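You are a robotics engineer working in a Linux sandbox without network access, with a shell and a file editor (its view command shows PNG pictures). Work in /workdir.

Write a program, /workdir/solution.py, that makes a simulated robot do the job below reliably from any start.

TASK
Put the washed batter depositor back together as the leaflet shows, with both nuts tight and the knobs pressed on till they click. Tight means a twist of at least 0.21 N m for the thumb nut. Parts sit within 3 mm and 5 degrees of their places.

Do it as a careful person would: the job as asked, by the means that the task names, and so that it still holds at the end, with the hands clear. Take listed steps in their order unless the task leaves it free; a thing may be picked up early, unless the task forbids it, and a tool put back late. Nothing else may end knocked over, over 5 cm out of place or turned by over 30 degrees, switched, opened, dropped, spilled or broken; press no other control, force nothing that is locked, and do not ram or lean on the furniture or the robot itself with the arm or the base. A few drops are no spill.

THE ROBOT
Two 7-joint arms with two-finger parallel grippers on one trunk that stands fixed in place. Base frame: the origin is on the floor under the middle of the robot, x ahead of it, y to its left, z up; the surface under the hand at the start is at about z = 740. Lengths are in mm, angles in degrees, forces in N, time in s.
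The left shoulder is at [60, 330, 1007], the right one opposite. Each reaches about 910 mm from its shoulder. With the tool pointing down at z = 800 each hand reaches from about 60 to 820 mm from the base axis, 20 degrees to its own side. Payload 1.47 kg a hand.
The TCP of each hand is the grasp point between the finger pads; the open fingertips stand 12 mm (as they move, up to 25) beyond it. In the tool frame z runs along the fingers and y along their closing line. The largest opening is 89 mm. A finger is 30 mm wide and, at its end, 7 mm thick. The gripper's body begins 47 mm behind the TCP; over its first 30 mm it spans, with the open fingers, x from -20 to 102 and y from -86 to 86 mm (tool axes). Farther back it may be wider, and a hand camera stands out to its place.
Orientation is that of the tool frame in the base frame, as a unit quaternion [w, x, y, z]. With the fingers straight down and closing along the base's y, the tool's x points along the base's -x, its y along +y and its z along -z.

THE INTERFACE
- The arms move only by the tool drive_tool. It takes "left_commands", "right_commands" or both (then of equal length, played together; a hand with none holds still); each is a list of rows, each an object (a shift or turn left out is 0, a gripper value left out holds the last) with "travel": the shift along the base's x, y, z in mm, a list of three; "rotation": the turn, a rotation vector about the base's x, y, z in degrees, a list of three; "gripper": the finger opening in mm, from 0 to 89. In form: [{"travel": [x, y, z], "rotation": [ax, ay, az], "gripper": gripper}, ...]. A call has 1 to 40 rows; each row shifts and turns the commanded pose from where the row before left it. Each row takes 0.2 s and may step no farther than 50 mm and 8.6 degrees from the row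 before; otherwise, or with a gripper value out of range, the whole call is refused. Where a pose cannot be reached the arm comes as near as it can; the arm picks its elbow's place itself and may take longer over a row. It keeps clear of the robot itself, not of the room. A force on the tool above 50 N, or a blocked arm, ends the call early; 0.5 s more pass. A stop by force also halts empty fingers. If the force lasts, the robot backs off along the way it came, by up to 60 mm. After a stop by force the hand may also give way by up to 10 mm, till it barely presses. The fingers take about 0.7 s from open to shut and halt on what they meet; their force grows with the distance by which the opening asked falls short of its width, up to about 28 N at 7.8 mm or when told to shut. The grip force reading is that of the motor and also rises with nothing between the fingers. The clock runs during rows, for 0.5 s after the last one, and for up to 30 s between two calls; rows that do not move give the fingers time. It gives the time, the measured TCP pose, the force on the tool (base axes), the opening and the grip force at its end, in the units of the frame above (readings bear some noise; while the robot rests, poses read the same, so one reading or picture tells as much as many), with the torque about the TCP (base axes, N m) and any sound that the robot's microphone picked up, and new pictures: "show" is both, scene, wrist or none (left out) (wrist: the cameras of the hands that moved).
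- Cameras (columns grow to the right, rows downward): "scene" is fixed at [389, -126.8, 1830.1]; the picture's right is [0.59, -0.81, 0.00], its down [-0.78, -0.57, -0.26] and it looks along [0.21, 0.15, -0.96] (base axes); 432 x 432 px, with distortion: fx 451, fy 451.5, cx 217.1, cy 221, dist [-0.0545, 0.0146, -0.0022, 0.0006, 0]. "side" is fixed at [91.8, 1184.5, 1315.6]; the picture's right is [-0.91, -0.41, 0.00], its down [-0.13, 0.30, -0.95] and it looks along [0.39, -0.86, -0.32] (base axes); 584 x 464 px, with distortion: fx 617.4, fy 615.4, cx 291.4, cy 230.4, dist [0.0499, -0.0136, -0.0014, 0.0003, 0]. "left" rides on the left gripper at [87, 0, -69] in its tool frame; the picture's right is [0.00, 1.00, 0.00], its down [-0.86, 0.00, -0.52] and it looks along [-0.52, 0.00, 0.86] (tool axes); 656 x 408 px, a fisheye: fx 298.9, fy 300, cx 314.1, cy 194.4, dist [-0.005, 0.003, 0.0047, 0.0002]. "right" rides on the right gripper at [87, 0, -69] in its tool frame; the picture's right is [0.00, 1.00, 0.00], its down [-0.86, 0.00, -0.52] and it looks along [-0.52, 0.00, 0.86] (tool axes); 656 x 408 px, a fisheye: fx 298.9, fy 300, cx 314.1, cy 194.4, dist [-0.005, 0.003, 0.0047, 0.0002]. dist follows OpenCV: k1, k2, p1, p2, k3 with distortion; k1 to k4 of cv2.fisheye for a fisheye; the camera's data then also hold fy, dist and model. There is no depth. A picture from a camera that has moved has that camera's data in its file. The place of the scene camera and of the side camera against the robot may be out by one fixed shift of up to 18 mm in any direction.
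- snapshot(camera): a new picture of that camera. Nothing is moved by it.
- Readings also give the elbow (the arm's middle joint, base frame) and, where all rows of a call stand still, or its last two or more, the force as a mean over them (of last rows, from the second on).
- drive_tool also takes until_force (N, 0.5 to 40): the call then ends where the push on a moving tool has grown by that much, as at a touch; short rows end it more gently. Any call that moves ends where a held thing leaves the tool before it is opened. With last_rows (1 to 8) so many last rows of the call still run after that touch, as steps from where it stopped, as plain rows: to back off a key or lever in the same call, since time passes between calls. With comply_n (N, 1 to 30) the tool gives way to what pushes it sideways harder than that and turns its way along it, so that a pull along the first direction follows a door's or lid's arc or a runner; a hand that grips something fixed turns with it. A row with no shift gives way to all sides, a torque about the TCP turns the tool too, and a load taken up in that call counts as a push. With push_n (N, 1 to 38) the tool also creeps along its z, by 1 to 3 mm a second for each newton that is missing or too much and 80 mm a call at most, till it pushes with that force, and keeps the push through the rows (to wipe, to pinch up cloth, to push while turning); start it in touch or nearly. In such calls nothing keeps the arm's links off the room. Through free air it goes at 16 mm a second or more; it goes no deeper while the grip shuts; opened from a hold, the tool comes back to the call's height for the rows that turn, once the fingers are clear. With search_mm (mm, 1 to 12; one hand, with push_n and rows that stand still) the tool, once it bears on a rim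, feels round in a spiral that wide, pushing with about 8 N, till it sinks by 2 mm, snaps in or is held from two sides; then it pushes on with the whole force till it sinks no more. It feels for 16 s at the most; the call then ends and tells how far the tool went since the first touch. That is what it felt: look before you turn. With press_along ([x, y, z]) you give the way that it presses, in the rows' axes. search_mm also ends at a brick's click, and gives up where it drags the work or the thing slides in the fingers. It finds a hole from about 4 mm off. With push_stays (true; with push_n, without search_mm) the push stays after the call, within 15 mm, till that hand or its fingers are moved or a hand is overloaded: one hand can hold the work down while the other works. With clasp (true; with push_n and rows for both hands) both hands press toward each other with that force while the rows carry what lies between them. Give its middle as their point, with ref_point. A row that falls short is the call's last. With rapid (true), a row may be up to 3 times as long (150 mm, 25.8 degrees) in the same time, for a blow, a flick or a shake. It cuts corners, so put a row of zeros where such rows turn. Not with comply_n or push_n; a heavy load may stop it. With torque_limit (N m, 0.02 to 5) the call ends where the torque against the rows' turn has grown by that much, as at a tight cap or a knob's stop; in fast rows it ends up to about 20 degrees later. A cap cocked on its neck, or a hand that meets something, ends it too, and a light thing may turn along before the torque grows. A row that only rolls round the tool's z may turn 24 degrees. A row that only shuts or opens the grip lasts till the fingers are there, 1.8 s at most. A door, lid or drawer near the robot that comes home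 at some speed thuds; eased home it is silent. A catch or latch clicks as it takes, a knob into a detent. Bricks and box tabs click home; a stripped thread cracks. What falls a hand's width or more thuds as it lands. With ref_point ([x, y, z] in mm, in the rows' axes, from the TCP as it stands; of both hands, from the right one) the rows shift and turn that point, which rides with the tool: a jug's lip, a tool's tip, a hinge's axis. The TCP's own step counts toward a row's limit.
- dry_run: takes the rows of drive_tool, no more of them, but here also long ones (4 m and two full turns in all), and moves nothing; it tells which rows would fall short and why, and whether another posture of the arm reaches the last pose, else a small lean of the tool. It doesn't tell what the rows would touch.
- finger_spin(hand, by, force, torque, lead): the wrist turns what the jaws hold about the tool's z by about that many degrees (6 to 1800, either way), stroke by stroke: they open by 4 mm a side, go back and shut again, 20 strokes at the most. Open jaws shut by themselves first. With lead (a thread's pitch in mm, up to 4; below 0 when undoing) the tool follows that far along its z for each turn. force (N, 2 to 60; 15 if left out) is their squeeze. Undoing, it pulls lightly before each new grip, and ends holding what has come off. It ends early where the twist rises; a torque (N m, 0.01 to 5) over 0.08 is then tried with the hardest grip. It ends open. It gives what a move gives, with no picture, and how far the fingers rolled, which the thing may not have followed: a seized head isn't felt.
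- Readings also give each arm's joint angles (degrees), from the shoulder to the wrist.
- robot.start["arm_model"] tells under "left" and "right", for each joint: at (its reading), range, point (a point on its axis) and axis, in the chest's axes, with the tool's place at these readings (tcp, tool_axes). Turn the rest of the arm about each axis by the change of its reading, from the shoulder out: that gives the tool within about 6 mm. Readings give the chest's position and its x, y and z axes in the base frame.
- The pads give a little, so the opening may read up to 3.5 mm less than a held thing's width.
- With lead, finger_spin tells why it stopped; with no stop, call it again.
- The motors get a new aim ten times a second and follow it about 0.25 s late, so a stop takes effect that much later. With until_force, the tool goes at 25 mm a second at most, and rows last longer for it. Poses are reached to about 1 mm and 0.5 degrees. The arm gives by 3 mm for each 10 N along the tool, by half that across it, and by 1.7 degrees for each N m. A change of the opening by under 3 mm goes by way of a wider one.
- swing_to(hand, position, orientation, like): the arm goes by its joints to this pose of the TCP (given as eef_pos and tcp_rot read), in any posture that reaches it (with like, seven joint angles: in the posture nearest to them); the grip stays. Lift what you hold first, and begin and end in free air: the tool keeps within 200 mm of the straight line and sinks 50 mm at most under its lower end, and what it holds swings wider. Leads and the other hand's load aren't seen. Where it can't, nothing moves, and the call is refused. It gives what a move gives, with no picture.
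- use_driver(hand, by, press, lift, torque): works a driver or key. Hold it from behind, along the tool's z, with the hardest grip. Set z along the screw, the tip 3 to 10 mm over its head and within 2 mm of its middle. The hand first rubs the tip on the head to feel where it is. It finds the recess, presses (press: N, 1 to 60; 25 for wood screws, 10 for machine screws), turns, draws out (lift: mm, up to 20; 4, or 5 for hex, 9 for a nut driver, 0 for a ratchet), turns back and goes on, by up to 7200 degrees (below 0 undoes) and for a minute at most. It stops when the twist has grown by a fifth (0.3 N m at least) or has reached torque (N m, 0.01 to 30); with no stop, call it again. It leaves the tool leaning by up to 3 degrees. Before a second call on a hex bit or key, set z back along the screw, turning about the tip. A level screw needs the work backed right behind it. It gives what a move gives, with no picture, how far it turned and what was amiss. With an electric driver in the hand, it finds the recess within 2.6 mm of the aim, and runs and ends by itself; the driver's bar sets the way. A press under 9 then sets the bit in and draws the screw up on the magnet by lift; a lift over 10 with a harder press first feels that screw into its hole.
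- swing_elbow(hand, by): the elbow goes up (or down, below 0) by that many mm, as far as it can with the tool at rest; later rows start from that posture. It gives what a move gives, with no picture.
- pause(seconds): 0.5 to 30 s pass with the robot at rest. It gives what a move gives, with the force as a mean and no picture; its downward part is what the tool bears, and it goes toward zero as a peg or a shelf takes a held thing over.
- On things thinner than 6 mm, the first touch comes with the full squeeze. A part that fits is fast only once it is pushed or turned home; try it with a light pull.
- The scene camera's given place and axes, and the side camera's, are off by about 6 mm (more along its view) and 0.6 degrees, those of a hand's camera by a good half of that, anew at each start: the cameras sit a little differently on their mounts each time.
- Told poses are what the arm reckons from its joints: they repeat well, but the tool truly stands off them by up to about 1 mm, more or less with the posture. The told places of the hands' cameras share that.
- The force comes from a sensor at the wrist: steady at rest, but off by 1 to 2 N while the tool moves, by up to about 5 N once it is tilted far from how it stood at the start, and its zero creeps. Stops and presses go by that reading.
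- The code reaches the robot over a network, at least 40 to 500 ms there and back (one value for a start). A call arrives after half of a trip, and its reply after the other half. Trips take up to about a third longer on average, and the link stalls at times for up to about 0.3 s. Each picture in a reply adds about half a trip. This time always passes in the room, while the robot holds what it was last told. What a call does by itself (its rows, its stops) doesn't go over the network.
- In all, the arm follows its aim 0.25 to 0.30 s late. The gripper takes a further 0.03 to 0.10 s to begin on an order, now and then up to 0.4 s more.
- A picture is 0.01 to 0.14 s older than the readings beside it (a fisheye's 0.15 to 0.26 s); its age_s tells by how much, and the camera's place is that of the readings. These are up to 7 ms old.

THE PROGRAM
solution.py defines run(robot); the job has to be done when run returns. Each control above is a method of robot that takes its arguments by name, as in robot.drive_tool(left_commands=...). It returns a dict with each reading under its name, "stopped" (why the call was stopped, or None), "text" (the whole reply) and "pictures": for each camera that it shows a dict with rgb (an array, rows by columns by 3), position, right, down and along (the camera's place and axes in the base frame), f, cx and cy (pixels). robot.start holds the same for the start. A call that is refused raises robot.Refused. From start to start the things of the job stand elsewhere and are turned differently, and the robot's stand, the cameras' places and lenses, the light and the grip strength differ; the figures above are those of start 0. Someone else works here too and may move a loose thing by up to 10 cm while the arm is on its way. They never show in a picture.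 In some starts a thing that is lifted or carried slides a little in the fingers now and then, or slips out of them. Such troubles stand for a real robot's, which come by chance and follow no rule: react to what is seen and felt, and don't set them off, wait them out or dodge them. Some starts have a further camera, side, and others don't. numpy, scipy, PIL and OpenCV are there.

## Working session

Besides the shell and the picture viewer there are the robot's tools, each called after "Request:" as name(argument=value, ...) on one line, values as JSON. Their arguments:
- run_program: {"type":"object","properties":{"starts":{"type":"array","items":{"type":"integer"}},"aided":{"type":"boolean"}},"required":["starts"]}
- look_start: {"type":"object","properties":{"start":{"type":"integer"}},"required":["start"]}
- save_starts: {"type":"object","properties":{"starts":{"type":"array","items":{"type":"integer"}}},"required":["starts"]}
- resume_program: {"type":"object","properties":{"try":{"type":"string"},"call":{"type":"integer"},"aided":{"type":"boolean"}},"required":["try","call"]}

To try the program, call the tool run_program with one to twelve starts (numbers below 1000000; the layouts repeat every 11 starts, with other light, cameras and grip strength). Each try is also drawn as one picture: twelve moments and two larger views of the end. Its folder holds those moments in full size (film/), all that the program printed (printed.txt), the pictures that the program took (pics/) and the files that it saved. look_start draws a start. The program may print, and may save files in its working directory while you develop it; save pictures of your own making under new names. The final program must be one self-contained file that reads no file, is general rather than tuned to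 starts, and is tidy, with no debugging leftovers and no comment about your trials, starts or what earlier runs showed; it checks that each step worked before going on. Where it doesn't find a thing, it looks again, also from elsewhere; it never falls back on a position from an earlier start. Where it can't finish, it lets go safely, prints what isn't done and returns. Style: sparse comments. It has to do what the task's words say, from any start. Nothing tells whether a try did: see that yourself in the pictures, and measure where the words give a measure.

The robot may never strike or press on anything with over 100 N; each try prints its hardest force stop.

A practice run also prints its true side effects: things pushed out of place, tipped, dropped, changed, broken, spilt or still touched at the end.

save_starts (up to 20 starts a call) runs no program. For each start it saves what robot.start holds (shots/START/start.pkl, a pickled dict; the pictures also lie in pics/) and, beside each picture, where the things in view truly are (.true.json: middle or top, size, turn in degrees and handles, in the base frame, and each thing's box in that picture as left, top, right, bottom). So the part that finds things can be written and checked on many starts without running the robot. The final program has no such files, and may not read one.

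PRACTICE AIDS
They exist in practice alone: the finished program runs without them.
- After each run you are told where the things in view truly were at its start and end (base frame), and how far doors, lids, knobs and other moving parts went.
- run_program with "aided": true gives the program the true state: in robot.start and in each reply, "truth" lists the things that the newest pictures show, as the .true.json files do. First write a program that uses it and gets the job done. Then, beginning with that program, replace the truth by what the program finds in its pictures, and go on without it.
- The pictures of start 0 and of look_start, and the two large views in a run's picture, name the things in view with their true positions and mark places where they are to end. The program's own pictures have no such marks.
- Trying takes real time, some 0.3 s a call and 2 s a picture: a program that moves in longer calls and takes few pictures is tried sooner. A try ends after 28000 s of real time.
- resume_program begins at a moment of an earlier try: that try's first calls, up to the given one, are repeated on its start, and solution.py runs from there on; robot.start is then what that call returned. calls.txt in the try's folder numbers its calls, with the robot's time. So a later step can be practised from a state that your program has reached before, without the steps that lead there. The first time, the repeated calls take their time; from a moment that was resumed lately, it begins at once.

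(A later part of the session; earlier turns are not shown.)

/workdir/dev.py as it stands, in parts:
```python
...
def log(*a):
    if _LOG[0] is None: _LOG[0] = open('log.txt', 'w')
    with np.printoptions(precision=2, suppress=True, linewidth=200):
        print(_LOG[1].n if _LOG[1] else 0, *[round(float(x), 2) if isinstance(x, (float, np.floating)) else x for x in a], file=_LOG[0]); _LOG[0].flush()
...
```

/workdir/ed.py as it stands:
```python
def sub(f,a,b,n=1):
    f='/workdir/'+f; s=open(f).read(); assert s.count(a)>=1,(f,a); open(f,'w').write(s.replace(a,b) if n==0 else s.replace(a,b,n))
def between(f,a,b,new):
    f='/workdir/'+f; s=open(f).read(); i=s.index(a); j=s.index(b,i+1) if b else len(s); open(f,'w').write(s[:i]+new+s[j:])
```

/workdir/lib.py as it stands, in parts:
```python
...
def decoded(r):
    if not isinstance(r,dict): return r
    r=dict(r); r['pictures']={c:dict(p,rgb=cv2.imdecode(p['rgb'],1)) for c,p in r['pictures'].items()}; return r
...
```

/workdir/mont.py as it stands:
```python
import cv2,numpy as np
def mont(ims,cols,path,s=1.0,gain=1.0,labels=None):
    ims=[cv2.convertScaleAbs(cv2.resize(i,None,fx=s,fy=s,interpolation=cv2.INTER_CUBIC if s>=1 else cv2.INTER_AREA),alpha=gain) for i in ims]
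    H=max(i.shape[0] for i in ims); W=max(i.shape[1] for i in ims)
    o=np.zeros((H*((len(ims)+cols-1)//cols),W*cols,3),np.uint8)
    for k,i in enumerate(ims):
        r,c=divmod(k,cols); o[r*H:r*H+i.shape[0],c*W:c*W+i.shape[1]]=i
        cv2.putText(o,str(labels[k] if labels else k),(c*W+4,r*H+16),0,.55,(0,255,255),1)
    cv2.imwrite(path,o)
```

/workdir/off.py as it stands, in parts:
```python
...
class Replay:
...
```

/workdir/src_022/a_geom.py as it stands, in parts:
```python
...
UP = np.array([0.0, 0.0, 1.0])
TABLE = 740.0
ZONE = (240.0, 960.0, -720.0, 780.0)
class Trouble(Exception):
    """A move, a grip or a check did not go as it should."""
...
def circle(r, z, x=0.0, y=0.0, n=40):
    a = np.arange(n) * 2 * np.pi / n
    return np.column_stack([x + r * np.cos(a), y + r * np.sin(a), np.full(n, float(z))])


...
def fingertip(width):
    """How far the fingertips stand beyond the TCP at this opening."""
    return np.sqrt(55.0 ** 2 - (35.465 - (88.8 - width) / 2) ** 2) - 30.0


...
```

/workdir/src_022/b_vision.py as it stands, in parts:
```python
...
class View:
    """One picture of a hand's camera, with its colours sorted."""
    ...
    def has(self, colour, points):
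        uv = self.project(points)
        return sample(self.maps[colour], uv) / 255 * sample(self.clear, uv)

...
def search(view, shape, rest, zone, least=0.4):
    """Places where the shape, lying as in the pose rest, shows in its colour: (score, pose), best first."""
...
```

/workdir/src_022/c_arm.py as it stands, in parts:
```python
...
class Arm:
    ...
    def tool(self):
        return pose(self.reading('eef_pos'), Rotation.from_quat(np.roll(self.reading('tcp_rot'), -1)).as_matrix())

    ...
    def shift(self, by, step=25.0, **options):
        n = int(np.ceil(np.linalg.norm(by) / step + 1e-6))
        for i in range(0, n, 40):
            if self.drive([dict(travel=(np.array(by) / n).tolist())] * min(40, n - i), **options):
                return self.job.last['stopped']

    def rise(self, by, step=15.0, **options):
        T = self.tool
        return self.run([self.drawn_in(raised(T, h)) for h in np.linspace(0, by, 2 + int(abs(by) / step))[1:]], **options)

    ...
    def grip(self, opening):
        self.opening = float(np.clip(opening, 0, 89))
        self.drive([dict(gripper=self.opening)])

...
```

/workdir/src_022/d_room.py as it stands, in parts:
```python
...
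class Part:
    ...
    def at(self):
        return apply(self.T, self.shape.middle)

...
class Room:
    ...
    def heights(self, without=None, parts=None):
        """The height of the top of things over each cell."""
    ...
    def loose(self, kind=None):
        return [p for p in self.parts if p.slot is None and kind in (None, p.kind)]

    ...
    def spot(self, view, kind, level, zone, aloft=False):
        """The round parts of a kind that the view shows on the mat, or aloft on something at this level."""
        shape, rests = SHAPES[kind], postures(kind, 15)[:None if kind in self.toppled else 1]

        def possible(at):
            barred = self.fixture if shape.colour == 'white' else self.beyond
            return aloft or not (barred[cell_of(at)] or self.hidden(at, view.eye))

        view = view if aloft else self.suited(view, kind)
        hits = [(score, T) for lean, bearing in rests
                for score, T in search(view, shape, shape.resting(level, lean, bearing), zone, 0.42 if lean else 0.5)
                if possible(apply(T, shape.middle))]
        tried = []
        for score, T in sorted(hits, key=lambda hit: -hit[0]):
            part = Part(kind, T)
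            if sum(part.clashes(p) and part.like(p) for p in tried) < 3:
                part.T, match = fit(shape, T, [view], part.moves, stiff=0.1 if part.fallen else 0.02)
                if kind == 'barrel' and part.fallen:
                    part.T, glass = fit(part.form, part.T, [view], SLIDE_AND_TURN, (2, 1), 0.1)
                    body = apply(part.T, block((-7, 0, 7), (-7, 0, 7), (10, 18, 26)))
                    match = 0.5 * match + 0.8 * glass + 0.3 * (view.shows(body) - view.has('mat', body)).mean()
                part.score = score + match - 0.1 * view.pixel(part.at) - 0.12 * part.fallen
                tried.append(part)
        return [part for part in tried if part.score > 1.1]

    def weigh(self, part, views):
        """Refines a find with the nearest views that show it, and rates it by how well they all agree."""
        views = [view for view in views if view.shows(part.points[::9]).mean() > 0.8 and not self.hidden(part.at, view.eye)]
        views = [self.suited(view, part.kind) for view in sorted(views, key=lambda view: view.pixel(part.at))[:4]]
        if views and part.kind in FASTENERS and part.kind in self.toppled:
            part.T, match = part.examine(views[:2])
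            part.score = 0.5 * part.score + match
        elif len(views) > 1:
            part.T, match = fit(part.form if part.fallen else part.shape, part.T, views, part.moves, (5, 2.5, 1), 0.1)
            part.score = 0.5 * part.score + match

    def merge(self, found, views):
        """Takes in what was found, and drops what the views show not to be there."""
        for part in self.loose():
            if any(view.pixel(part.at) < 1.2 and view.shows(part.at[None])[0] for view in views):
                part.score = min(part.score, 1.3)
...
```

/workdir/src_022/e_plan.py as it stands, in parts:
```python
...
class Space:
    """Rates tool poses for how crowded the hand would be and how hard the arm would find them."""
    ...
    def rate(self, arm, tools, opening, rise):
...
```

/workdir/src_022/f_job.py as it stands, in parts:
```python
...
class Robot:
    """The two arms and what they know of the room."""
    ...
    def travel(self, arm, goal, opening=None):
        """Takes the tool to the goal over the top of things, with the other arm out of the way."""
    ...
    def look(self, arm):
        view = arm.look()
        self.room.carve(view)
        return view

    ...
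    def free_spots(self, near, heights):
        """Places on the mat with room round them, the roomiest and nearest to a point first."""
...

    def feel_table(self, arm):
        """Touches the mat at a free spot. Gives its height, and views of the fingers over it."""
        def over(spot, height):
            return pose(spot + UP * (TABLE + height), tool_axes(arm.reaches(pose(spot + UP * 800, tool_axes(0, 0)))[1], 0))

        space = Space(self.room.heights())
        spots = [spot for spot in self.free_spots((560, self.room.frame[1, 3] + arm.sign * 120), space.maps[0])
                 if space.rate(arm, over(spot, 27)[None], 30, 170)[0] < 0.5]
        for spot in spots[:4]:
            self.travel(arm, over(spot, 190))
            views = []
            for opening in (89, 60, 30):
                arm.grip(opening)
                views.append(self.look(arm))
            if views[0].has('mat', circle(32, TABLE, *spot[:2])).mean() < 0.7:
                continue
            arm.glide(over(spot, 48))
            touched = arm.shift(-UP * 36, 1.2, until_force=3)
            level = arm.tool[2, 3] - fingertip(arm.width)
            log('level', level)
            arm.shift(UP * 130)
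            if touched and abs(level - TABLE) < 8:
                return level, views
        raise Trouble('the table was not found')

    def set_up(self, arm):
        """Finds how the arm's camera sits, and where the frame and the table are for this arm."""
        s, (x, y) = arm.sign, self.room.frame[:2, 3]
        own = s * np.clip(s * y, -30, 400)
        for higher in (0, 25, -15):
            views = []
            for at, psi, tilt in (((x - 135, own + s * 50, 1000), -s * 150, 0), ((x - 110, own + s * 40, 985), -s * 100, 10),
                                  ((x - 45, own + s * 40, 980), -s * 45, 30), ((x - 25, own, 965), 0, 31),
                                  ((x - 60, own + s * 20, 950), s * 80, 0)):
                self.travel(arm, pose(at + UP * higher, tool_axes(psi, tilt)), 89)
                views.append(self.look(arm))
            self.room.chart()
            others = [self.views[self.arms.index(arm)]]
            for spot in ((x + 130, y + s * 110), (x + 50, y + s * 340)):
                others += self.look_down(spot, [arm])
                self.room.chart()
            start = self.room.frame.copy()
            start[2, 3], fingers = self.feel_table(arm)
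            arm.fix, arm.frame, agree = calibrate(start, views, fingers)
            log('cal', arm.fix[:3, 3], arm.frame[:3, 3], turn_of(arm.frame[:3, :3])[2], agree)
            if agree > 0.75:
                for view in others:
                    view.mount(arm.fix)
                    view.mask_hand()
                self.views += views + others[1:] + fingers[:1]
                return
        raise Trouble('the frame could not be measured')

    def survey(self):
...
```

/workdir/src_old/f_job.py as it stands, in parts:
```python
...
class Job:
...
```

```bash
cd /workdir && ./C 022_start51 0 200 | head -120; nproc; free -g; df -h /workdir | tail -1; ls runs/022_start51 | head -30
```

```text
0 frame [(np.float64(0.61), array([675.33,  64.85])), (np.float64(0.6), array([675.32,  64.86])), (np.float64(0.57), array([675.35,  68.43]))]
1     drive l 2  [411.7, 227.8, 1060.1] F [-0.2, 0.0, -0.1] w 88.8 0.1 E 482  
2     swing l 0  [411.9, 228.2, 1059.6] F [-0.2, -0.3, -0.3] w 88.8 0.1 E 408  
3     swing l 0  [412.1, 227.7, 1059.2] F [0.1, -0.2, -0.1] w 88.8 0.1 E 325  
4     drive l 23  [480.9, 331.7, 1060.5] F [0.2, -0.3, 0.1] w 88.8 0.0 E 305  
5     drive l 3  [479.0, 329.9, 1059.7] F [0.0, -0.2, -0.3] w 88.8 0.2 E 305  
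6     drive r 5  [370.6, -129.6, 1000.4] F [0.6, -0.4, 0.3] w 88.8 0.2 E -393  
7     drive r 8  [540.3, -19.9, 999.4] F [0.0, -0.2, 0.5] w 88.8 0.0 E -227  
8     drive r 2 {'show': 'wrist'} [540.3, -19.9, 999.4] F [-0.1, -0.1, 0.3] w 88.8 0.1 E -228  
9     drive r 3  [540.3, -19.4, 985.0] F [0.7, 0.2, 0.2] w 88.8 0.1 E -225  
10     drive r 9  [565.5, -10.3, 985.3] F [0.6, -0.6, 0.1] w 88.8 0.1 E -218  
11     drive r 2 {'show': 'wrist'} [565.4, -10.2, 985.4] F [0.7, -0.2, 0.0] w 88.8 0.0 E -218  
12     drive r 3  [565.5, -10.1, 979.7] F [0.9, 0.2, 0.0] w 88.8 0.1 E -218  
13     drive r 10  [630.0, -9.9, 980.3] F [0.6, -0.2, -0.3] w 88.8 0.0 E -223  
14     drive r 2 {'show': 'wrist'} [630.0, -10.0, 980.3] F [0.3, -0.3, -0.2] w 88.8 0.0 E -223  
15     drive r 3  [630.4, -10.1, 964.7] F [0.8, -0.6, -0.1] w 88.8 0.0 E -219  
16     drive r 8  [650.1, 30.5, 965.5] F [0.3, -0.9, 0.2] w 88.8 0.1 E -128  
17     swing r 0  [650.3, 30.7, 965.8] F [-0.1, -0.7, 0.5] w 88.8 0.0 E -191  
18     drive r 2 {'show': 'wrist'} [650.3, 30.9, 965.6] F [-0.1, -0.7, 0.0] w 88.8 0.2 E -191  
19     drive r 3  [650.1, 30.4, 949.7] F [-0.2, -1.1, 0.5] w 88.8 0.0 E -188  
20     drive r 13  [615.0, 10.3, 950.0] F [0.3, -0.3, 0.5] w 88.8 0.0 E -176  
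21     drive r 2 {'show': 'wrist'} [615.0, 10.4, 950.0] F [0.3, -0.2, 0.3] w 88.8 0.1 E -176  
22     drive r 16  [768.3, -60.0, 950.0] F [0.2, -1.1, 0.2] w 88.8 0.0 E -235  
23     drive r 3  [767.5, -59.6, 975.2] F [0.5, -0.8, -0.1] w 88.8 0.1 E -237  
24     drive r 2 {'show': 'wrist'} [767.5, -59.5, 975.0] F [0.3, -0.9, -0.1] w 88.8 0.0 E -237  
25     drive r 8  [685.1, -278.4, 974.7] F [0.3, -0.7, 0.2] w 88.8 0.0 E -305  
26     drive r 2 {'show': 'wrist'} [685.2, -278.3, 975.4] F [0.3, -0.6, 0.1] w 88.8 0.0 E -305  
27     drive r 4  [685.2, -278.1, 929.1] F [0.3, -0.9, 0.4] w 88.8 0.1 E -301  
28     drive r 9  [440.1, -270.2, 930.5] F [0.7, 0.0, 0.5] w 88.8 0.1 E -349  
29     drive r 1  [440.3, -270.2, 930.5] F [0.5, 0.1, 0.4] w 88.8 0.1 E -349  
30     drive r 2 {'show': 'wrist'} [440.3, -270.2, 930.5] F [0.5, -0.1, 0.6] w 88.8 0.0 E -349  
31     drive r 1  [440.2, -270.1, 930.4] F [0.3, -0.1, 0.0] w 60.0 0.0 E -349  
32     drive r 2 {'show': 'wrist'} [440.2, -270.1, 930.4] F [0.5, -0.1, 0.1] w 60.0 0.0 E -349  
33     drive r 1  [440.2, -270.1, 930.4] F [0.4, 0.0, 0.2] w 30.0 0.1 E -349  
34     drive r 2 {'show': 'wrist'} [440.2, -270.1, 930.4] F [0.4, 0.1, 0.1] w 30.0 0.0 E -349  
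35     drive r 6  [439.2, -269.9, 788.5] F [0.9, 0.1, 0.3] w 30.0 0.1 E -314  
36     drive r 31 {'until_force': 3} [440.1, -270.1, 763.7] F [0.1, -0.4, 0.9] w 30.0 0.1 E -306 stopped in row 22 (right hand): TOUCH 
36 level 739.04
37     drive r 6  [439.1, -270.0, 894.0] F [0.0, -0.5, 0.4] w 30.0 0.1 E -342  
37 cal [ 2.12 -1.37  1.11] [677.37  68.44 738.83] 0.05 0.91
38     drive r 4  [480.6, -329.8, 894.0] F [0.0, -0.3, 0.6] w 30.0 0.0 E -335  
39     drive r 7  [480.1, -329.6, 1060.1] F [-0.1, -0.4, 0.3] w 30.0 0.1 E -345  
40     drive l 4  [479.2, 329.8, 999.9] F [-0.3, -0.2, -0.2] w 88.8 0.1 E 306  
41     drive l 21  [540.2, 114.6, 1000.1] F [0.0, -0.2, -0.5] w 88.8 0.1 E 311  
42     drive l 2 {'show': 'wrist'} [540.2, 114.9, 1000.2] F [0.0, -0.1, -0.4] w 88.8 0.1 E 311  
43     drive l 3  [540.3, 115.2, 985.0] F [-0.2, -0.2, -0.4] w 88.8 0.1 E 311  
44     drive l 9  [565.7, 104.6, 985.3] F [0.0, -0.3, -0.4] w 88.8 0.1 E 313  
45     drive l 2 {'show': 'wrist'} [565.7, 104.7, 985.3] F [0.1, 0.0, -0.2] w 88.8 0.2 E 313  
46     drive l 3  [564.6, 104.9, 979.9] F [-0.2, -0.1, -0.1] w 88.8 0.0 E 313  
47     drive l 10  [630.6, 104.9, 980.0] F [0.2, 0.0, -0.2] w 88.8 0.0 E 314  
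48     drive l 2 {'show': 'wrist'} [630.5, 104.9, 979.9] F [-0.1, 0.1, -0.1] w 88.8 0.0 E 314  
49     drive l 3  [631.0, 104.9, 964.7] F [0.1, -0.2, -0.1] w 88.8 0.1 E 312  
50     drive l 8  [650.9, 64.7, 965.7] F [-0.4, 0.0, -0.2] w 88.8 0.0 E 264  
51     drive l 2 {'show': 'wrist'} [650.8, 64.8, 965.6] F [-0.3, 0.0, -0.1] w 88.8 0.0 E 266  
52     drive l 3  [650.6, 64.9, 949.8] F [-0.3, -0.2, -0.2] w 88.8 0.1 E 263  
53     drive l 13  [615.8, 84.5, 950.0] F [-0.1, -0.4, -0.3] w 88.8 0.1 E 246  
54     drive l 2 {'show': 'wrist'} [615.9, 84.4, 949.9] F [0.0, -0.3, -0.3] w 88.8 0.0 E 246  
55     drive l 15  [766.2, 182.9, 949.9] F [0.0, -0.1, -0.1] w 88.8 0.1 E 310  
56     drive l 3  [766.1, 183.3, 974.8] F [-0.1, -0.1, -0.2] w 88.8 0.1 E 310  
57     drive l 2 {'show': 'wrist'} [766.1, 183.3, 974.7] F [-0.1, -0.2, -0.3] w 88.8 0.0 E 310  
58     drive l 8  [685.5, 400.8, 974.7] F [-0.1, -0.5, -0.2] w 88.8 0.0 E 348  
59     drive l 2 {'show': 'wrist'} [685.7, 400.5, 974.7] F [0.0, -0.3, -0.1] w 88.8 0.0 E 347  
60     drive l 4  [685.9, 401.2, 929.9] F [-0.1, -0.1, -0.3] w 88.8 0.0 E 350  
61     drive l 10  [499.5, 159.2, 930.3] F [-0.1, -0.1, -0.2] w 88.8 0.0 E 309  
62     drive l 1  [500.1, 159.1, 930.4] F [0.0, -0.2, -0.4] w 88.8 0.1 E 310  
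63     drive l 2 {'show': 'wrist'} [500.1, 159.2, 930.5] F [0.0, -0.3, -0.4] w 88.8 0.1 E 310  
64     drive l 1  [500.1, 159.2, 930.5] F [0.0, -0.4, -0.5] w 60.0 0.0 E 310  
65     drive l 2 {'show': 'wrist'} [500.1, 159.2, 930.5] F [0.0, -0.4, -0.3] w 60.0 0.0 E 310  
66     drive l 1  [500.1, 159.1, 930.5] F [0.0, -0.5, -0.3] w 30.0 0.2 E 310  
67     drive l 2 {'show': 'wrist'} [500.1, 159.2, 930.5] F [-0.1, -0.5, -0.4] w 30.0 0.1 E 310  
68     drive l 6  [500.6, 159.4, 828.3] F [0.0, -0.2, 1.3] w 34.4 0.4 E 306 stopped in row 5 (left hand): the force on the tool passed its limit at 50 N (the readings are from after the stop); the commanded pose is now the measured one ['stops so far: 1, the hardest at 50 N', 'stopped in row 5 (left hand): the force on the tool 
68 Traceback (most recent call last):
  File "solution.py", line 1960, in run
    job = Job(robot); job.survey()
                      ~~~~~~~~~~^^
  File "solution.py", line 1482, in survey
    self.set_up(arm)
    ~~~~~~~~~~~^^^^^
  File "solution.py", line 1458, in set_up
    start[2, 3], fingers = self.feel_table(arm)
                           ~~~~~~~~~~~~~~~^^^^^
  File "solution.py", line 1432, in feel_table
    arm.glide(over(spot, 48))
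    ~~~~~~~~~^^^^^^^^^^^^^^^^
  File "solution.py", line 733, in glide
    raise Trouble(self.job.last['stopped'])
<run_path>.Trouble: stopped in row 5 (left hand): the force on the tool passed its limit at 50 N (the readings are from after the stop); the commanded pose is now the measured one

68 cpu 7.56
2
               total        used        free      shared  buff/cache   available
Mem:               3           0           3           0           0           3
Swap:              0           0           0
/dev/vda        252G  6.8G   75G   9% /
calls.txt
film
film.png
log.txt
pics
printed.txt
rec.pkl
solution.py
```

```bash
cd /workdir && cat P.py Z.py; cat u1.py | head -30; cat w1.py | head -30
```

```text
# P.py run call... : raw pictures (and class maps with -c) of these calls
from off import *
run=glob.glob('runs/'+sys.argv[1]+'*')[-1][5:] if not glob.glob('runs/'+sys.argv[1]) else sys.argv[1]
R=records(run); n0=int(open(f'runs/{run}/log.txt').readline().split()[0]); n0=n0 if n0>5 else 0
ims=[]
for n in [int(a) for a in sys.argv[2:] if a[0]!='-']:
    r=decoded(R[n-n0][2])
    for c in r['pictures']:
        if c in('left','right'):
            im=r['pictures'][c]['rgb'][...,::-1].copy(); cv2.putText(im,f'{n} {c}',(5,20),0,.6,(0,255,255),2); ims.append(im)
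            if '-c' in sys.argv: ims.append(classes(View(r['pictures'][c],r[c+'_width'])))
if len(ims)%2: ims.append(ims[0]*0)
cv2.imwrite('v/p.png',np.vstack([np.hstack(ims[i:i+2]) for i in range(0,len(ims),2)]))
# Z.py run x y z call... : zoomed crops round a point
from off import *
run=glob.glob('runs/'+sys.argv[1]+'*')[-1][5:] if not glob.glob('runs/'+sys.argv[1]) else sys.argv[1]
job=load(run); fix={a.side:a.fix for a in job.arms}; at=np.array(list(map(float,sys.argv[2:5]))); R=records(run); ims=[]
n0=int(open(f'runs/{run}/log.txt').readline().split()[0]); n0=n0 if n0>5 else 0
for n in map(int,sys.argv[6:]):
    r=decoded(R[n-n0][2])
    for c in r['pictures']:
        if c in fix:
            v=View(r['pictures'][c],r[c+'_width'],fix[c]); u=v.project(at); w=float(sys.argv[5])/v.pixel(at); s=160/w
            im=cv2.warpAffine(r['pictures'][c]['rgb'][...,::-1],np.float32([[s,0,160-u[0]*s],[0,s,160-u[1]*s]]),(320,320),flags=cv2.INTER_CUBIC)
            im=np.uint8(np.clip(im*1.4,0,255)); cv2.putText(im,f'{n}',(5,20),0,.6,(0,255,255),2); ims.append(im)
while len(ims)%4: ims.append(ims[0]*0)
cv2.imwrite('v/p.png',np.vstack([np.hstack(ims[i:i+4]) for i in range(0,len(ims),4)]))
from lib import *
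import gzip
def state(run,n=None):
    fs=sorted(glob.glob(f'/workdir/runs/{run}/state_*.pkl'),key=lambda f:int(f.split('_')[-1][:-4]))
    return pickle.load(gzip.open(fs[0] if n is None else f'/workdir/runs/{run}/state_{n}.pkl'))
def fixes(run):
    a=state(run)[0]; return {d['side']:d['fix'] for d in a},{d['side']:d['frame'] for d in a}
def crop(v,at,r=90,s=3,gain=130,shapes=()):
    im=cv2.resize(bgr(v,gain),None,fx=s,fy=s,interpolation=cv2.INTER_CUBIC)
    for sh,T in shapes: draw(im,v,sh,T,s=s)
    c=np.int32(v.project(np.array(at,float))*s); im=cv2.copyMakeBorder(im,*[r*s]*4,cv2.BORDER_CONSTANT)
    c=np.clip(c,0,[im.shape[1]-2*r*s,im.shape[0]-2*r*s])
    return im[c[1]:c[1]+2*r*s,c[0]:c[0]+2*r*s]
if __name__=='__main__':
    run='009_start2'; fx,F=fixes(run); V={v.call:v for v in views(run,None,fx)}
    print(sorted(V))
    N=SHAPES['nozzle'];R=SHAPES['ring']
    a=pose((662.52,471.45,740.04)); b=pose((781.87,89,740.04)); c=F['left']@pose((0,0,38)); r=pose((578.95,-42.26,740.04)); rs=F['left']@pose((0,0,69))
    ims=[crop(V[k],apply(T,sh.middle),70,3,130,[(sh,T)]) for k,sh,T in((52,N,a),(55,N,a),(80,N,b),(83,N,b),(77,N,c),(147,R,r),(150,R,r),(155,R,r),(170,R,rs))]
    mont(ims,3,'v/a.png')
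import json,glob,numpy as np,cv2
from mont import mont
def truth(s):
    T={}
    for f in glob.glob(f'shots/{s}/pics/*.true.json'):
        for t in json.load(open(f))['things']:
            T[(t['name'],tuple(t.get('centre') or t.get('top')))]=t
    return list(T.values())
if __name__=='__main__':
    ims=[]
    for s in range(11):
        im=np.full((340,620,3),255,np.uint8)
        def P(x,y): return (int((700-y)/2.2),int((1020-x)/2.2))
        names={}
        for t in truth(s):
            c=t.get('centre') or t.get('top'); n=t['name']; names[n]=names.get(n,0)+1
            col={'nozzle':(120,140,0),'seal ring':(0,0,255),'barrel':(255,120,0),'piston':(120,120,120),'knob':(160,0,200),'thumb nut':(0,200,230)}.get(n)
            if col: cv2.circle(im,P(*c[:2]),int(t['size'][0]/4.4),col,-1 if not t.get('tilt') else 2)
            else:
                a=np.radians(t['yaw']); u=np.array([np.cos(a),np.sin(a)]); v=np.array([-u[1],u[0]])
                q=[P(*(np.array(c[:2])+i*u*t['size'][0]/2+j*v*t['size'][1]/2)) for i,j in((1,1),(1,-1),(-1,-1),(-1,1))]
                cv2.polylines(im,[np.int32(q)],True,(0,0,0),1)
        for sy in(330,-330): cv2.circle(im,P(60,sy),int(708/2.2),(200,200,200),1)
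        print(s,names); ims.append(im)
    mont(ims,3,'v/a.png',labels=list(range(11)))
```

```bash
cd /workdir && python3 P.py 022_start51 63 67 -c
```

```text
(no output)
```

View /workdir/v/p.png

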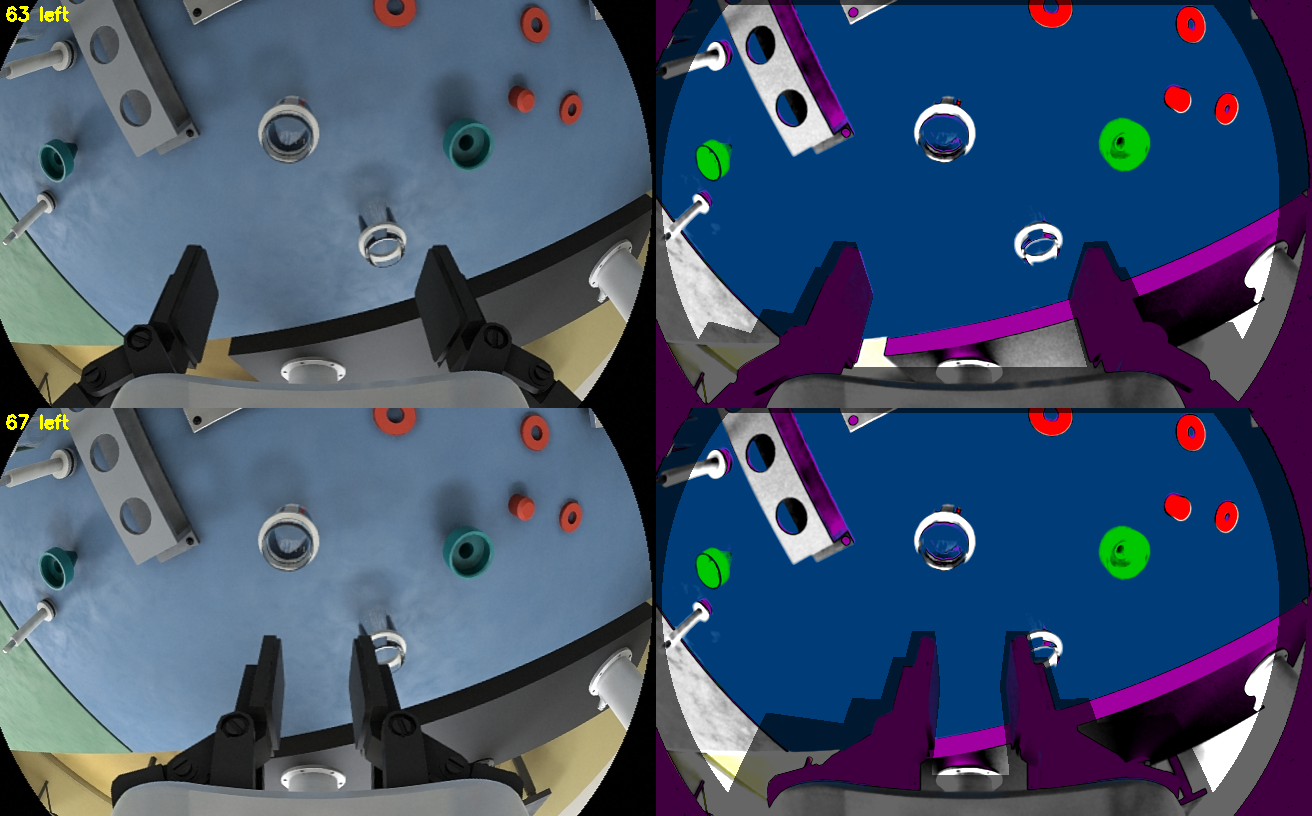

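```bash
cd /workdir && python3 - <<'E'
from ed import *
between('src/f_job.py',"        space = Space(self.room.heights())\n        spots = [spot for spot in self.free","    def set_up",'''        tried = []
        for _ in range(6):
            space = Space(self.room.heights())
            spots = (spot for spot in self.free_spots((560, self.room.frame[1, 3] + arm.sign * 120), space.maps[0])
                     if space.rate(arm, over(spot, 27)[None], 30, 170)[0] < 0.5 and tuple(spot) not in tried)
            spot = next(spots, None)
            if spot is None:
                break
            tried.append(tuple(spot))
            self.travel(arm, over(spot, 190), 89)
            views = [self.look(arm)]
            self.notice_glass(views)
            if Space(self.room.heights()).rate(arm, over(spot, 27)[None], 30, 170)[0] > 0.5:
                continue
            if views[0].has('mat', circle(32, TABLE, *spot[:2])).mean() < 0.7:
                continue
            for opening in (60, 30):
                arm.grip(opening)
                views.append(self.look(arm))
            touched = not arm.shift(-UP * 142, 5, until_force=4) and arm.shift(-UP * 36, 1.2, until_force=3)
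            level = arm.tool[2, 3] - fingertip(arm.width)
            log('level', level)
            arm.rise(TABLE + 160 - arm.tool[2, 3], 25)
            if touched and abs(level - TABLE) < 8:
                return level, views
        raise Trouble('the table was not found')

''')
sub('src/f_job.py',"    def feel_table(self, arm):",'''    def notice_glass(self, views):
        """The mat shows through the barrels, so they have to be known before the hand goes down."""
        self.room.merge([part for view in views for part in self.room.spot(view, 'barrel', TABLE, ZONE)], views)

    def feel_table(self, arm):''')
sub('src/f_job.py',"            start = self.room.frame.copy()\n","            self.notice_glass(views)\n            start = self.room.frame.copy()\n")
E
cat > w20.py <<'E'
from off import *
for run in sys.argv[1:]:
    job=Job(Replay(run,0))
    orig=Robot.notice_glass
    def ng(s,views):
        t=time.time(); orig(s,views); print('glass',round(time.time()-t,1),[(p.at.round(),round(p.score,2)) for p in s.room.loose()])
    Robot.notice_glass=ng
    ft=Robot.feel_table
    def f2(s,arm):
        space=Space(s.room.heights())
        print(arm.side,[tuple(q[:2]) for q in s.free_spots((560, s.room.frame[1, 3] + arm.sign * 120), space.maps[0])][:3])
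        # skip to the recorded end of this step
        R=s.robot.R; n=s.robot.n; V=[]
        while 'until_force' not in R[n][1]:
            n+=1
            if n>=len(R): raise SystemExit
            if 'show' in R[n][1]: V.append(View(decoded(R[n][2])['pictures'][arm.side],R[n][2][arm.side+'_width']))
        s.notice_glass(V[:1])
        s.last=R[n][2]; level=arm.tool[2,3]-fingertip(arm.width); s.robot.n=n+1; s.last=decoded(R[n+1][2]); arm.opening=30
        return level,V[-3:]
    Robot.feel_table=f2
    try: job.survey()
    except SystemExit as e: print(e)
    Robot.notice_glass=orig; Robot.feel_table=ft
E
python3 w20.py 022_start51 2>&1 | cut -c1-250
```

```text
Traceback (most recent call last):
  File "/workdir/w20.py", line 22, in <module>
    try: job.survey()
         ~~~~~~~~~~^^
  File "<string>", line 1487, in survey
  File "<string>", line 295, in __init__
  File "<string>", line 326, in sort_colours
numpy.exceptions.AxisError: source: axis 2 is out of bounds for array of dimension 2
```

```bash
cd /workdir && grep -n "DROP\|TROUBLE\|CHECKPOINT bar\|CHECKPOINT piston" runs/022_start50/log.txt | cut -c1-120 | head -30; ./C 022_start50 680 740 | cut -c1-230
```

```text
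313:241 TROUBLE it has moved
357:274 CHECKPOINT barrel 3 537.2
378:289 DROP barrel 4
380:289 TROUBLE it slipped from the fingers
385:293 CHECKPOINT barrel 3 572.4
421:319 CHECKPOINT barrel 2 618.7
459:347 CHECKPOINT barrel 1 664.3
478:360 DROP barrel 18
480:360 TROUBLE it slipped from the fingers
485:364 CHECKPOINT barrel 1 699.3
570:423 DROP nut 13
572:423 TROUBLE it slipped from the fingers
595:439 DROP nut 18
597:439 TROUBLE it slipped from the fingers
759:553 CHECKPOINT piston 3 1333.8
797:581 CHECKPOINT piston 2 1390.8
831:605 CHECKPOINT piston 1 1440.3
851:619 DROP piston 11
853:619 TROUBLE it slipped from the fingers
858:623 CHECKPOINT piston 1 1474.5
887:644 CHECKPOINT piston 1 1517.7
922:669 CHECKPOINT bar 1 1573.1
942:682 TROUBLE it slipped from the fingers
958:692 CHECKPOINT bar 1 1613.9
971:700 TROUBLE the fingers met something
976:704 CHECKPOINT bar 1 1637.9
986:709 TROUBLE the fingers met something
1054:745 CHECKPOINT bar 1 1736.7
1062:750 TROUBLE it is not where it was
1126:787 CHECKPOINT bar 1 1832.5
680     drive r 2 {'show': 'wrist'} [674.9, -358.3, 778.5] F [-0.1, -0.2, -0.5] w 24.1 24.2 E -295  
680   in hand [-0.13 -0.02 -0.11] -0.09 0.82
681     drive r 4 {'until_force': 15} [674.7, -357.8, 808.6] F [0.1, 0.0, -1.1] w 24.1 24.0 E -295  
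682     drive r 37  [576.9, -360.8, 788.1] F [-0.3, -0.1, 0.3] w 14.7 0.2 E -317 stopped in row 8 (right hand): the held thing left the tool; the commanded pose is now the measured one ['stopped in row 8 (right hand): the held thi
682 TROUBLE it slipped from the fingers
683     pause r 0 {'seconds': 2} [577.4, -359.8, 788.3] F [0.1, -0.4, -0.4] w 14.7 0.0 E -317  
684     drive r 1  [577.4, -359.8, 788.3] F [-0.1, -0.2, -0.2] w 22.8 0.0 E -317  
685     drive r 7 {'until_force': 15} [577.1, -360.0, 878.6] F [0.0, -0.1, -0.4] w 22.8 0.0 E -324  
686     drive r 2 {'show': 'wrist'} [577.0, -360.0, 878.3] F [-0.1, -0.1, -0.3] w 22.8 0.0 E -324  
687     drive r 6  [537.1, -358.6, 878.6] F [0.1, -0.3, -0.3] w 22.8 0.1 E -335  
688     drive r 1  [537.1, -358.5, 878.6] F [0.1, -0.3, -0.2] w 88.9 0.0 E -335  
689     drive r 5  [537.1, -358.6, 975.1] F [0.0, -0.4, -0.2] w 88.9 0.1 E -345  
690     drive r 2 {'show': 'wrist'} [537.1, -358.7, 974.7] F [0.0, -0.3, -0.1] w 88.9 0.0 E -345  
690   in slot bar [ 0.07 -0.02 -0.02] 0.05 0.0
690   seek bar [ 576.9 -360.8] []
691     drive r 3  [549.9, -331.5, 975.0] F [-0.1, -0.6, -0.3] w 88.9 0.0 E -342  
692     drive r 2 {'show': 'wrist'} [549.7, -331.7, 974.9] F [-0.2, -0.5, -0.4] w 88.9 0.0 E -342  
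692   in slot bar [-0.29 -0.01 -2.28] 0.15 0.0
692 flat [(np.float64(0.77), array([ 621.68, -357.41,  760.6 ]), np.float64(101.3)), (np.float64(0.76), array([ 621.68, -357.41,  760.6 ]), np.float64(101.3)), (np.float64(0.44), array([ 620.27, -358.53,  744.6 ]), np.float64(101.
692   seek bar [ 590. -332.] [(array([ 621.68, -357.41,  760.6 ]), 0, np.float64(1.77))]
692 CHECKPOINT bar 1 1613.9
692 plan bar [ 621.68 -357.41  760.6 ] 0 right 1.76 [11.3 12. ] 35 0.0 [90.06 12.  ] 0 
693     drive r 5  [550.0, -331.8, 872.9] F [0.2, -0.5, -0.3] w 88.9 0.0 E -329  
694     drive r 5  [618.3, -358.4, 873.5] F [0.2, -0.1, -0.2] w 88.9 0.1 E -322  
695     drive r 1  [618.1, -358.3, 873.4] F [0.2, -0.3, -0.3] w 34.3 0.0 E -322  
696     drive r 2 {'show': 'wrist'} [618.1, -358.3, 873.4] F [0.2, -0.3, -0.5] w 34.3 0.1 E -322  
696   sight 1 [ 621.36 -357.21  756.6 ] 0.82 free [ 621.17 -357.27  755.93] 0.46 0.84
696 plan bar [ 621.36 -357.21  760.6 ] 0 right 5.6 [11.31 12.  ] 35 0.0 [90.06 12.  ] 0 
697     drive r 4  [617.7, -357.1, 803.1] F [0.0, -0.3, -0.7] w 34.3 0.0 E -319  
698     drive r 2 {'show': 'wrist'} [617.7, -357.0, 803.3] F [0.2, -0.1, -0.4] w 34.3 0.1 E -319  
698   sight 2 [ 621.2  -357.09  756.6 ] 0.82 free [ 621.13 -357.08  756.33] 0.06 0.83
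699     drive r 2  [617.2, -357.8, 803.3] F [-0.1, 0.0, -0.4] w 34.3 0.0 E -319  
700     drive r 5 {'until_force': 5} [617.7, -358.1, 782.1] F [-0.5, -0.1, 0.5] w 34.3 0.1 E -320 stopped in row 5 (right hand): TOUCH 
700 TROUBLE the fingers met something
701     pause r 0 {'seconds': 2} [617.7, -358.1, 782.1] F [-0.4, 0.2, 0.6] w 34.3 0.1 E -320  
702     drive r 1  [617.6, -358.3, 782.1] F [0.0, -0.3, -0.3] w 42.3 0.1 E -321  
703     drive r 7 {'until_force': 15} [617.4, -358.6, 872.1] F [-0.2, 0.1, -0.4] w 42.3 0.0 E -322  
704     drive r 2 {'show': 'wrist'} [617.4, -358.4, 872.1] F [-0.3, -0.3, -0.5] w 42.3 0.1 E -322  
704 CHECKPOINT bar 1 1637.9
704 plan bar [ 621.2  -357.09  760.6 ] 0 right 5.6 [11.31 12.  ] 35 0.0 [90.06 12.  ] 0 
705     drive r 1  [617.4, -358.4, 872.1] F [-0.2, 0.0, -0.6] w 34.3 0.1 E -322  
706     drive r 2 {'show': 'wrist'} [617.4, -358.4, 872.1] F [-0.2, -0.1, -0.5] w 34.3 0.1 E -322  
706   sight 1 [ 621.37 -357.28  756.6 ] 0.79 free [ 621.27 -357.33  756.25] 0.39 0.8
706 plan bar [ 621.37 -357.28  760.6 ] 0 right 9.6 [11.26 12.  ] 35 0.0 [90.06 12.  ] 0 
707     drive r 4  [617.8, -357.8, 803.4] F [0.1, -0.2, -0.2] w 34.3 0.1 E -320  
708     drive r 2 {'show': 'wrist'} [617.8, -357.8, 803.5] F [-0.1, -0.3, -0.2] w 34.3 0.2 E -320  
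708   sight 2 [ 621.35 -357.15  756.6 ] 0.78 free [ 621.28 -357.17  756.39] 0.17 0.78
709     drive r 5 {'until_force': 5} [618.1, -357.7, 782.3] F [-0.3, -0.1, 0.7] w 34.3 0.6 E -321 stopped in row 5 (right hand): TOUCH 
709 TROUBLE the fingers met something
710     pause r 0 {'seconds': 2} [618.1, -357.6, 782.3] F [-0.1, -0.3, 0.7] w 34.3 0.1 E -321  
711     drive r 1  [617.9, -357.3, 782.1] F [0.0, -0.2, -0.5] w 42.3 0.0 E -321  
712     drive r 7 {'until_force': 15} [617.9, -357.7, 872.4] F [-0.1, -0.1, -0.1] w 42.3 0.1 E -324  
713     drive r 2 {'show': 'wrist'} [617.9, -357.7, 872.3] F [-0.1, -0.2, -0.5] w 42.3 0.0 E -324  
714     drive r 5  [577.9, -355.9, 872.4] F [-0.3, -0.2, -0.2] w 42.3 0.1 E -325  
715     drive r 1  [578.3, -356.0, 872.3] F [-0.3, -0.5, 0.0] w 88.9 0.1 E -324  
716     drive r 5  [578.4, -355.7, 974.8] F [-0.3, -0.5, -0.4] w 88.9 0.2 E -343  
717     drive r 2 {'show': 'wrist'} [578.3, -355.7, 974.4] F [-0.1, -0.4, -0.3] w 88.9 0.1 E -343  
717   in slot bar [ 0.37 -0.24 -1.66] 0.12 0.0
717   seek bar [ 618.1 -357.7] [(array([ 621.35, -357.15,  760.6 ]), 0, 1.3)]
718     drive r 3  [549.7, -335.8, 975.1] F [-0.1, -0.3, -0.4] w 88.9 0.0 E -348  
719     drive r 2 {'show': 'wrist'} [549.9, -335.8, 975.2] F [0.1, -0.3, -0.3] w 88.9 0.1 E -348  
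719   in slot bar [-0.19  0.01 -1.36] 0.13 0.0
719 flat [(np.float64(0.76), array([ 621.67, -357.32,  760.6 ]), np.float64(101.3)), (np.float64(0.75), array([ 621.66, -357.33,  760.6 ]), np.float64(101.3)), (np.float64(0.51), array([ 626.32, -356.97,  744.6 ]), np.float64(101.
719   seek bar [ 590. -336.] [(array([ 621.67, -357.32,  760.6 ]), 0, np.float64(1.76))]
720     drive r 7  [552.2, -512.4, 974.9] F [-0.1, -0.3, -0.4] w 88.9 0.1 E -351  
721     drive r 2 {'show': 'wrist'} [552.2, -512.0, 974.9] F [0.0, -0.1, -0.4] w 88.9 0.1 E -350  
721   in slot bar [0. 0. 0.] 0.0 0.0
721 flat [(np.float64(0.76), array([ 621.63, -357.38,  760.6 ]), np.float64(101.3)), (np.float64(0.75), array([ 621.63, -357.39,  760.6 ]), np.float64(101.3)), (np.float64(0.68), array([ 621.63, -357.39,  760.6 ]), np.float64(101.
721   seek bar [ 590. -526.] [(array([ 621.63, -357.38,  760.6 ]), 0, np.float64(1.76))]
722     drive r 9  [750.8, -335.2, 974.6] F [-0.3, -0.1, -0.1] w 88.9 0.0 E -311  
723     drive r 2 {'show': 'wrist'} [750.5, -335.4, 974.7] F [-0.5, -0.2, -0.2] w 88.9 0.1 E -311  
723   in slot bar [0.3  0.04 6.63] 0.11 0.0
723 flat [(np.float64(0.77), array([ 621.6 , -357.29,  760.6 ]), np.float64(101.4)), (np.float64(0.69), array([ 621.59, -357.3 ,  760.6 ]), np.float64(101.4)), (np.float64(0.47), array([ 626.58, -356.84,  744.6 ]), np.float64(101.
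723   seek bar [ 790. -336.] [(array([ 621.6 , -357.29,  760.6 ]), 0, np.float64(1.77))]
724     drive r 9  [551.9, -158.9, 975.0] F [-0.2, -0.2, -0.1] w 88.9 0.1 E -327  
725     drive r 2 {'show': 'wrist'} [552.2, -159.1, 974.9] F [-0.1, -0.2, -0.4] w 88.9 0.1 E -327  
725   in slot bar [-0.11  0.12 -2.71] 0.18 0.04
725 flat [(np.float64(0.87), array([ 621.63, -357.32,  760.6 ]), np.float64(101.4)), (np.float64(0.72), array([ 621.63, -357.32,  760.6 ]), np.float64(101.4)), (np.float64(0.5), array([ 626.64, -366.7 ,  744.6 ]), np.float64(101.4
725   seek bar [ 590. -146.] [(array([ 621.63, -357.32,  760.6 ]), 0, np.float64(1.87))]
726     drive r 7  [480.3, -330.3, 975.0] F [-0.4, 0.0, -0.8] w 88.9 0.1 E -340  
727     drive r 5  [480.0, -329.7, 1059.8] F [0.0, 0.1, -0.4] w 88.9 0.1 E -345  
728     drive l 5  [479.6, 329.0, 975.0] F [0.0, -0.4, 0.1] w 21.7 0.0 E 333  
729     drive l 15  [309.4, -157.6, 974.8] F [0.6, 0.5, 0.6] w 21.7 0.1 E 291  
730     drive l 1  [309.6, -157.4, 974.7] F [0.6, 0.2, 0.1] w 88.9 0.0 E 291  
731     drive l 2 {'show': 'wrist'} [309.6, -157.4, 974.7] F [0.6, 0.6, 0.2] w 88.9 0.1 E 291  
731   in slot bar [0. 0. 0.] 0.0 0.0
731 flat [(np.float64(0.8), array([ 621.66, -357.2 ,  760.6 ]), np.float64(101.3)), (np.float64(0.53), array([ 626.83, -366.7 ,  744.6 ]), np.float64(101.1))]
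731   seek bar [ 400. -336.] [(array([ 621.66, -357.2 ,  760.6 ]), 0, np.float64(1.8))]
732     drive l 15  [479.9, 330.7, 975.1] F [-0.3, -0.8, 0.2] w 88.9 0.1 E 332  
733     drive l 5  [479.5, 330.0, 1059.9] F [0.2, -0.5, -0.2] w 88.9 0.1 E 333  
734     drive r 5  [479.2, -329.4, 974.8] F [-0.1, -0.1, -0.6] w 88.9 0.1 E -342  
735     drive r 11  [751.7, -516.1, 975.2] F [0.2, -0.5, -0.2] w 88.9 0.2 E -347  
736     drive r 2 {'show': 'wrist'} [751.9, -516.0, 975.3] F [0.1, -0.3, -0.4] w 88.9 0.0 E -347  
736   in slot bar [0. 0. 0.] 0.0 0.0
736 flat [(np.float64(0.74), array([ 621.72, -357.33,  760.6 ]), np.float64(101.3)), (np.float64(0.56), array([ 627.13, -366.86,  744.6 ]), np.float64(101.2))]
736   seek bar [ 790. -526.] [(array([ 621.72, -357.33,  760.6 ]), 0, np.float64(1.74))]
737     drive r 12  [750.9, -155.9, 974.6] F [-0.1, -0.3, -0.2] w 88.9 0.0 E -268  
738     drive r 2 {'show': 'wrist'} [750.9, -156.2, 974.7] F [0.0, -0.4, -0.2] w 88.9 0.0 E -268  
738   in slot bar [-0.3   0.13  4.92] 0.28 0.07
738 flat []
738   seek bar [ 790. -146.] [(array([ 621.72, -357.33,  760.6 ]), 0, np.float64(1.74))]
738 flat []
738   seek bar [ 400. -526.] [(array([ 621.72, -357.33,  760.6 ]), 0, np.float64(1.74))]
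739     drive r 11  [479.6, -329.7, 974.6] F [-0.3, 0.0, -0.5] w 88.9 0.1 E -346  
740     drive r 5  [480.3, -330.3, 1060.4] F [-0.2, 0.0, -0.5] w 88.9 0.0 E -347  
```

```bash
cd /workdir && cat > w21.py <<'E'
import glob,re,numpy as np
n=0;runs=0
for r in sorted(glob.glob('runs/01[5-9]*')+glob.glob('runs/02*')):
    try: L=open(r+'/log.txt').read().split('\n')
    except: continue
    kind=None; drop=-9; grips=0; fy=None; out=[]
    for i,l in enumerate(L):
        m=re.match(r'(\d+) cal .*\[\s*([\d.]+)\s+(-?[\d.]+)',l)
        if m: fy=float(m[3])
        m=re.match(r'(\d+)   grip (\w+)',l)
        if m: kind=m[2]; g=int(m[1]); grips+=1
        if ' DROP ' in l: drop=i
        if 'TROUBLE it slipped' in l and i-drop>3:
            j=i-1
            while '     ' not in L[j]: j-=1
            m=re.search(r'\[([\d.-]+), ([\d.-]+), ([\d.-]+)\]',L[j]); row=re.search(r'drive \w (\d+).*row (\d+)',L[j])
            out.append(f'{kind}@{float(m[1]):.0f},{float(m[2])-(fy or 0):.0f},{float(m[3])-740:.0f}(+{int(l.split()[0])-g} {row[2]+"/"+row[1] if row else ""})')
    print(r[5:],grips,sum('SLID' in l for l in L),' '.join(out))
E
python3 w21.py
```

```text
015_start2 5 0 
016_start0 2 0 
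016_start1 20 1 
016_start3 12 0 
016_start4 8 0 
016_start5 6 0 
016_start6 11 0 
017_start1 0 0 
018_start0 0 0 
018_start1 0 0 
018_start10 0 0 
018_start2 0 0 
018_start3 0 0 
018_start4 0 0 
018_start5 0 0 
018_start6 0 0 
018_start7 0 0 
018_start8 0 0 
018_start9 0 0 
019_start2 23 0 nut@676,-121,198(+15 7/7) nut@680,-121,209(+2 4/4) nut@679,-121,208(+2 4/4) nut@679,-121,202(+2 4/4) nut@679,-121,202(+2 4/4) nut@680,-122,207(+2 4/4)
020_start22 0 0 
020_start23 15 2 nozzle@713,206,238(+4 11/24) ring@568,-58,124(+4 16/26) barrel@703,-23,178(+4 12/14)
020_start25 20 0 
020_start26 22 2 
020_start27 21 0 
020_start29 21 0 
020_start30 24 0 nut@591,-174,194(+4 13/18)
020_start31 26 1 
021_start33 22 0 
021_start34 27 2 barrel@499,327,104(+3 10/40) knob@541,-127,115(+4 1/16)
021_start35 20 2 
021_start36 20 1 
021_start37 22 1 
021_start38 21 0 
021_start39 20 0 
021_start41 21 1 nut@502,-79,64(+4 24/24)
021_start42 21 1 
021_start43 21 1 nut@563,-109,134(+4 1/8) nut@565,-109,60(+3 1/5) piston@574,13,245(+3 33/38)
022_start44 14 1 
022_start45 33 1 nut@496,-62,52(+4 10/18)
022_start46 12 0 barrel@699,313,107(+2 4/4)
022_start47 14 0 nut@774,-5,98(+4 1/23) ring@561,-14,106(+4 24/30)
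022_start48 35 1 
022_start49 13 0 
022_start50 25 0 bar@577,-330,48(+3 8/37)
022_start51 0 0 
022_start52 25 3 
022_start54 16 0 
```

```bash
cd /workdir && grep -n "DROP\|TROUBLE\| cal \|plan barrel" runs/022_start46/log.txt | cut -c1-150 | head -20; cat runs/022_start46/printed.txt | head; ls runs/022_start46 runs/022_start46/film
```

```text
41:38 cal [ 1.8  -0.68  5.35] [677.53  69.82 740.05] -0.03 0.93
76:71 cal [-1.73  2.46  0.36] [677.28  69.91 740.29] -0.06 0.95
100:85 DROP knob 6
102:85 TROUBLE it slipped from the fingers
189:146 TROUBLE it has moved
348:263 plan barrel [698.29 382.11 787.55] 0 left 0.19 [-105.    0.] 49 0.0 [-127.56    0.  ] 0 
355:268 plan barrel [698.35 382.6  787.79] 0 left 4.0 [-105.    0.] 49 0.0 [-127.56    0.  ] 0 
369:278 TROUBLE it slipped from the fingers
375:282 plan barrel [696.79 384.5  787.55] 0 left 0.0 [-105.    0.] 49 0.0 [-127.56    0.  ] 0 
380:285 plan barrel [697.06 384.71 787.79] 0 left 4.0 [-105.    0.] 49 0.0 [-127.56    0.  ] 0 
392:294 DROP barrel 10
394:294 TROUBLE it slipped from the fingers
406:303 plan barrel [545.87 386.47 787.55] 0 left 0.23 [-7.5  0. ] 49 0.0 [-127.56    0.  ] 0 
412:307 plan barrel [545.94 385.48 787.79] 0 left 4.0 [-7.5  0. ] 49 0.0 [-127.56    0.  ] 0 
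424:316 DROP barrel 5
426:316 TROUBLE it slipped from the fingers
432:320 plan barrel [509.47 360.64 787.55] 0 left 0.02 [-30.   0.] 49 0.0 [-127.56    0.  ] 0 
438:324 plan barrel [509.33 360.05 787.79] 0 left 4.0 [-30.   0.] 49 0.0 [-127.56    0.  ] 0 
467:345 plan barrel [563.7  197.02 787.55] 0 left 0.06 [-120.    0.] 49 62.0 [-127.56    0.  ] 0 
474:350 plan barrel [564.35 197.14 787.79] 0 left 4.0 [-120.    0.] 49 62.0 [-127.56    0.  ] 0 
    raise Trouble(f'a {kind} could not be fitted')
<run_path>.Trouble: a barrel could not be fitted

runs/022_start46:
calls.txt
film
film.png
log.txt
pics
printed.txt
rec.pkl
solution.py
state_114.pkl
state_139.pkl
state_150.pkl
state_177.pkl
state_203.pkl
state_231.pkl
state_263.pkl
state_282.pkl
state_303.pkl
state_320.pkl
state_345.pkl
state_369.pkl
state_401.pkl
state_408.pkl
state_416.pkl
state_424.pkl
state_432.pkl
state_440.pkl
state_448.pkl
state_456.pkl
state_464.pkl
state_482.pkl
state_489.pkl
state_506.pkl
state_71.pkl
state_89.pkl
views_71.pkl

runs/022_start46/film:
00_0s.png
01_37s.png
02_87s.png
03_130s.png
04_209s.png
05_331s.png
06_462s.png
07_719s.png
08_841s.png
09_985s.png
10_1229s.png
11_1419s.png
```

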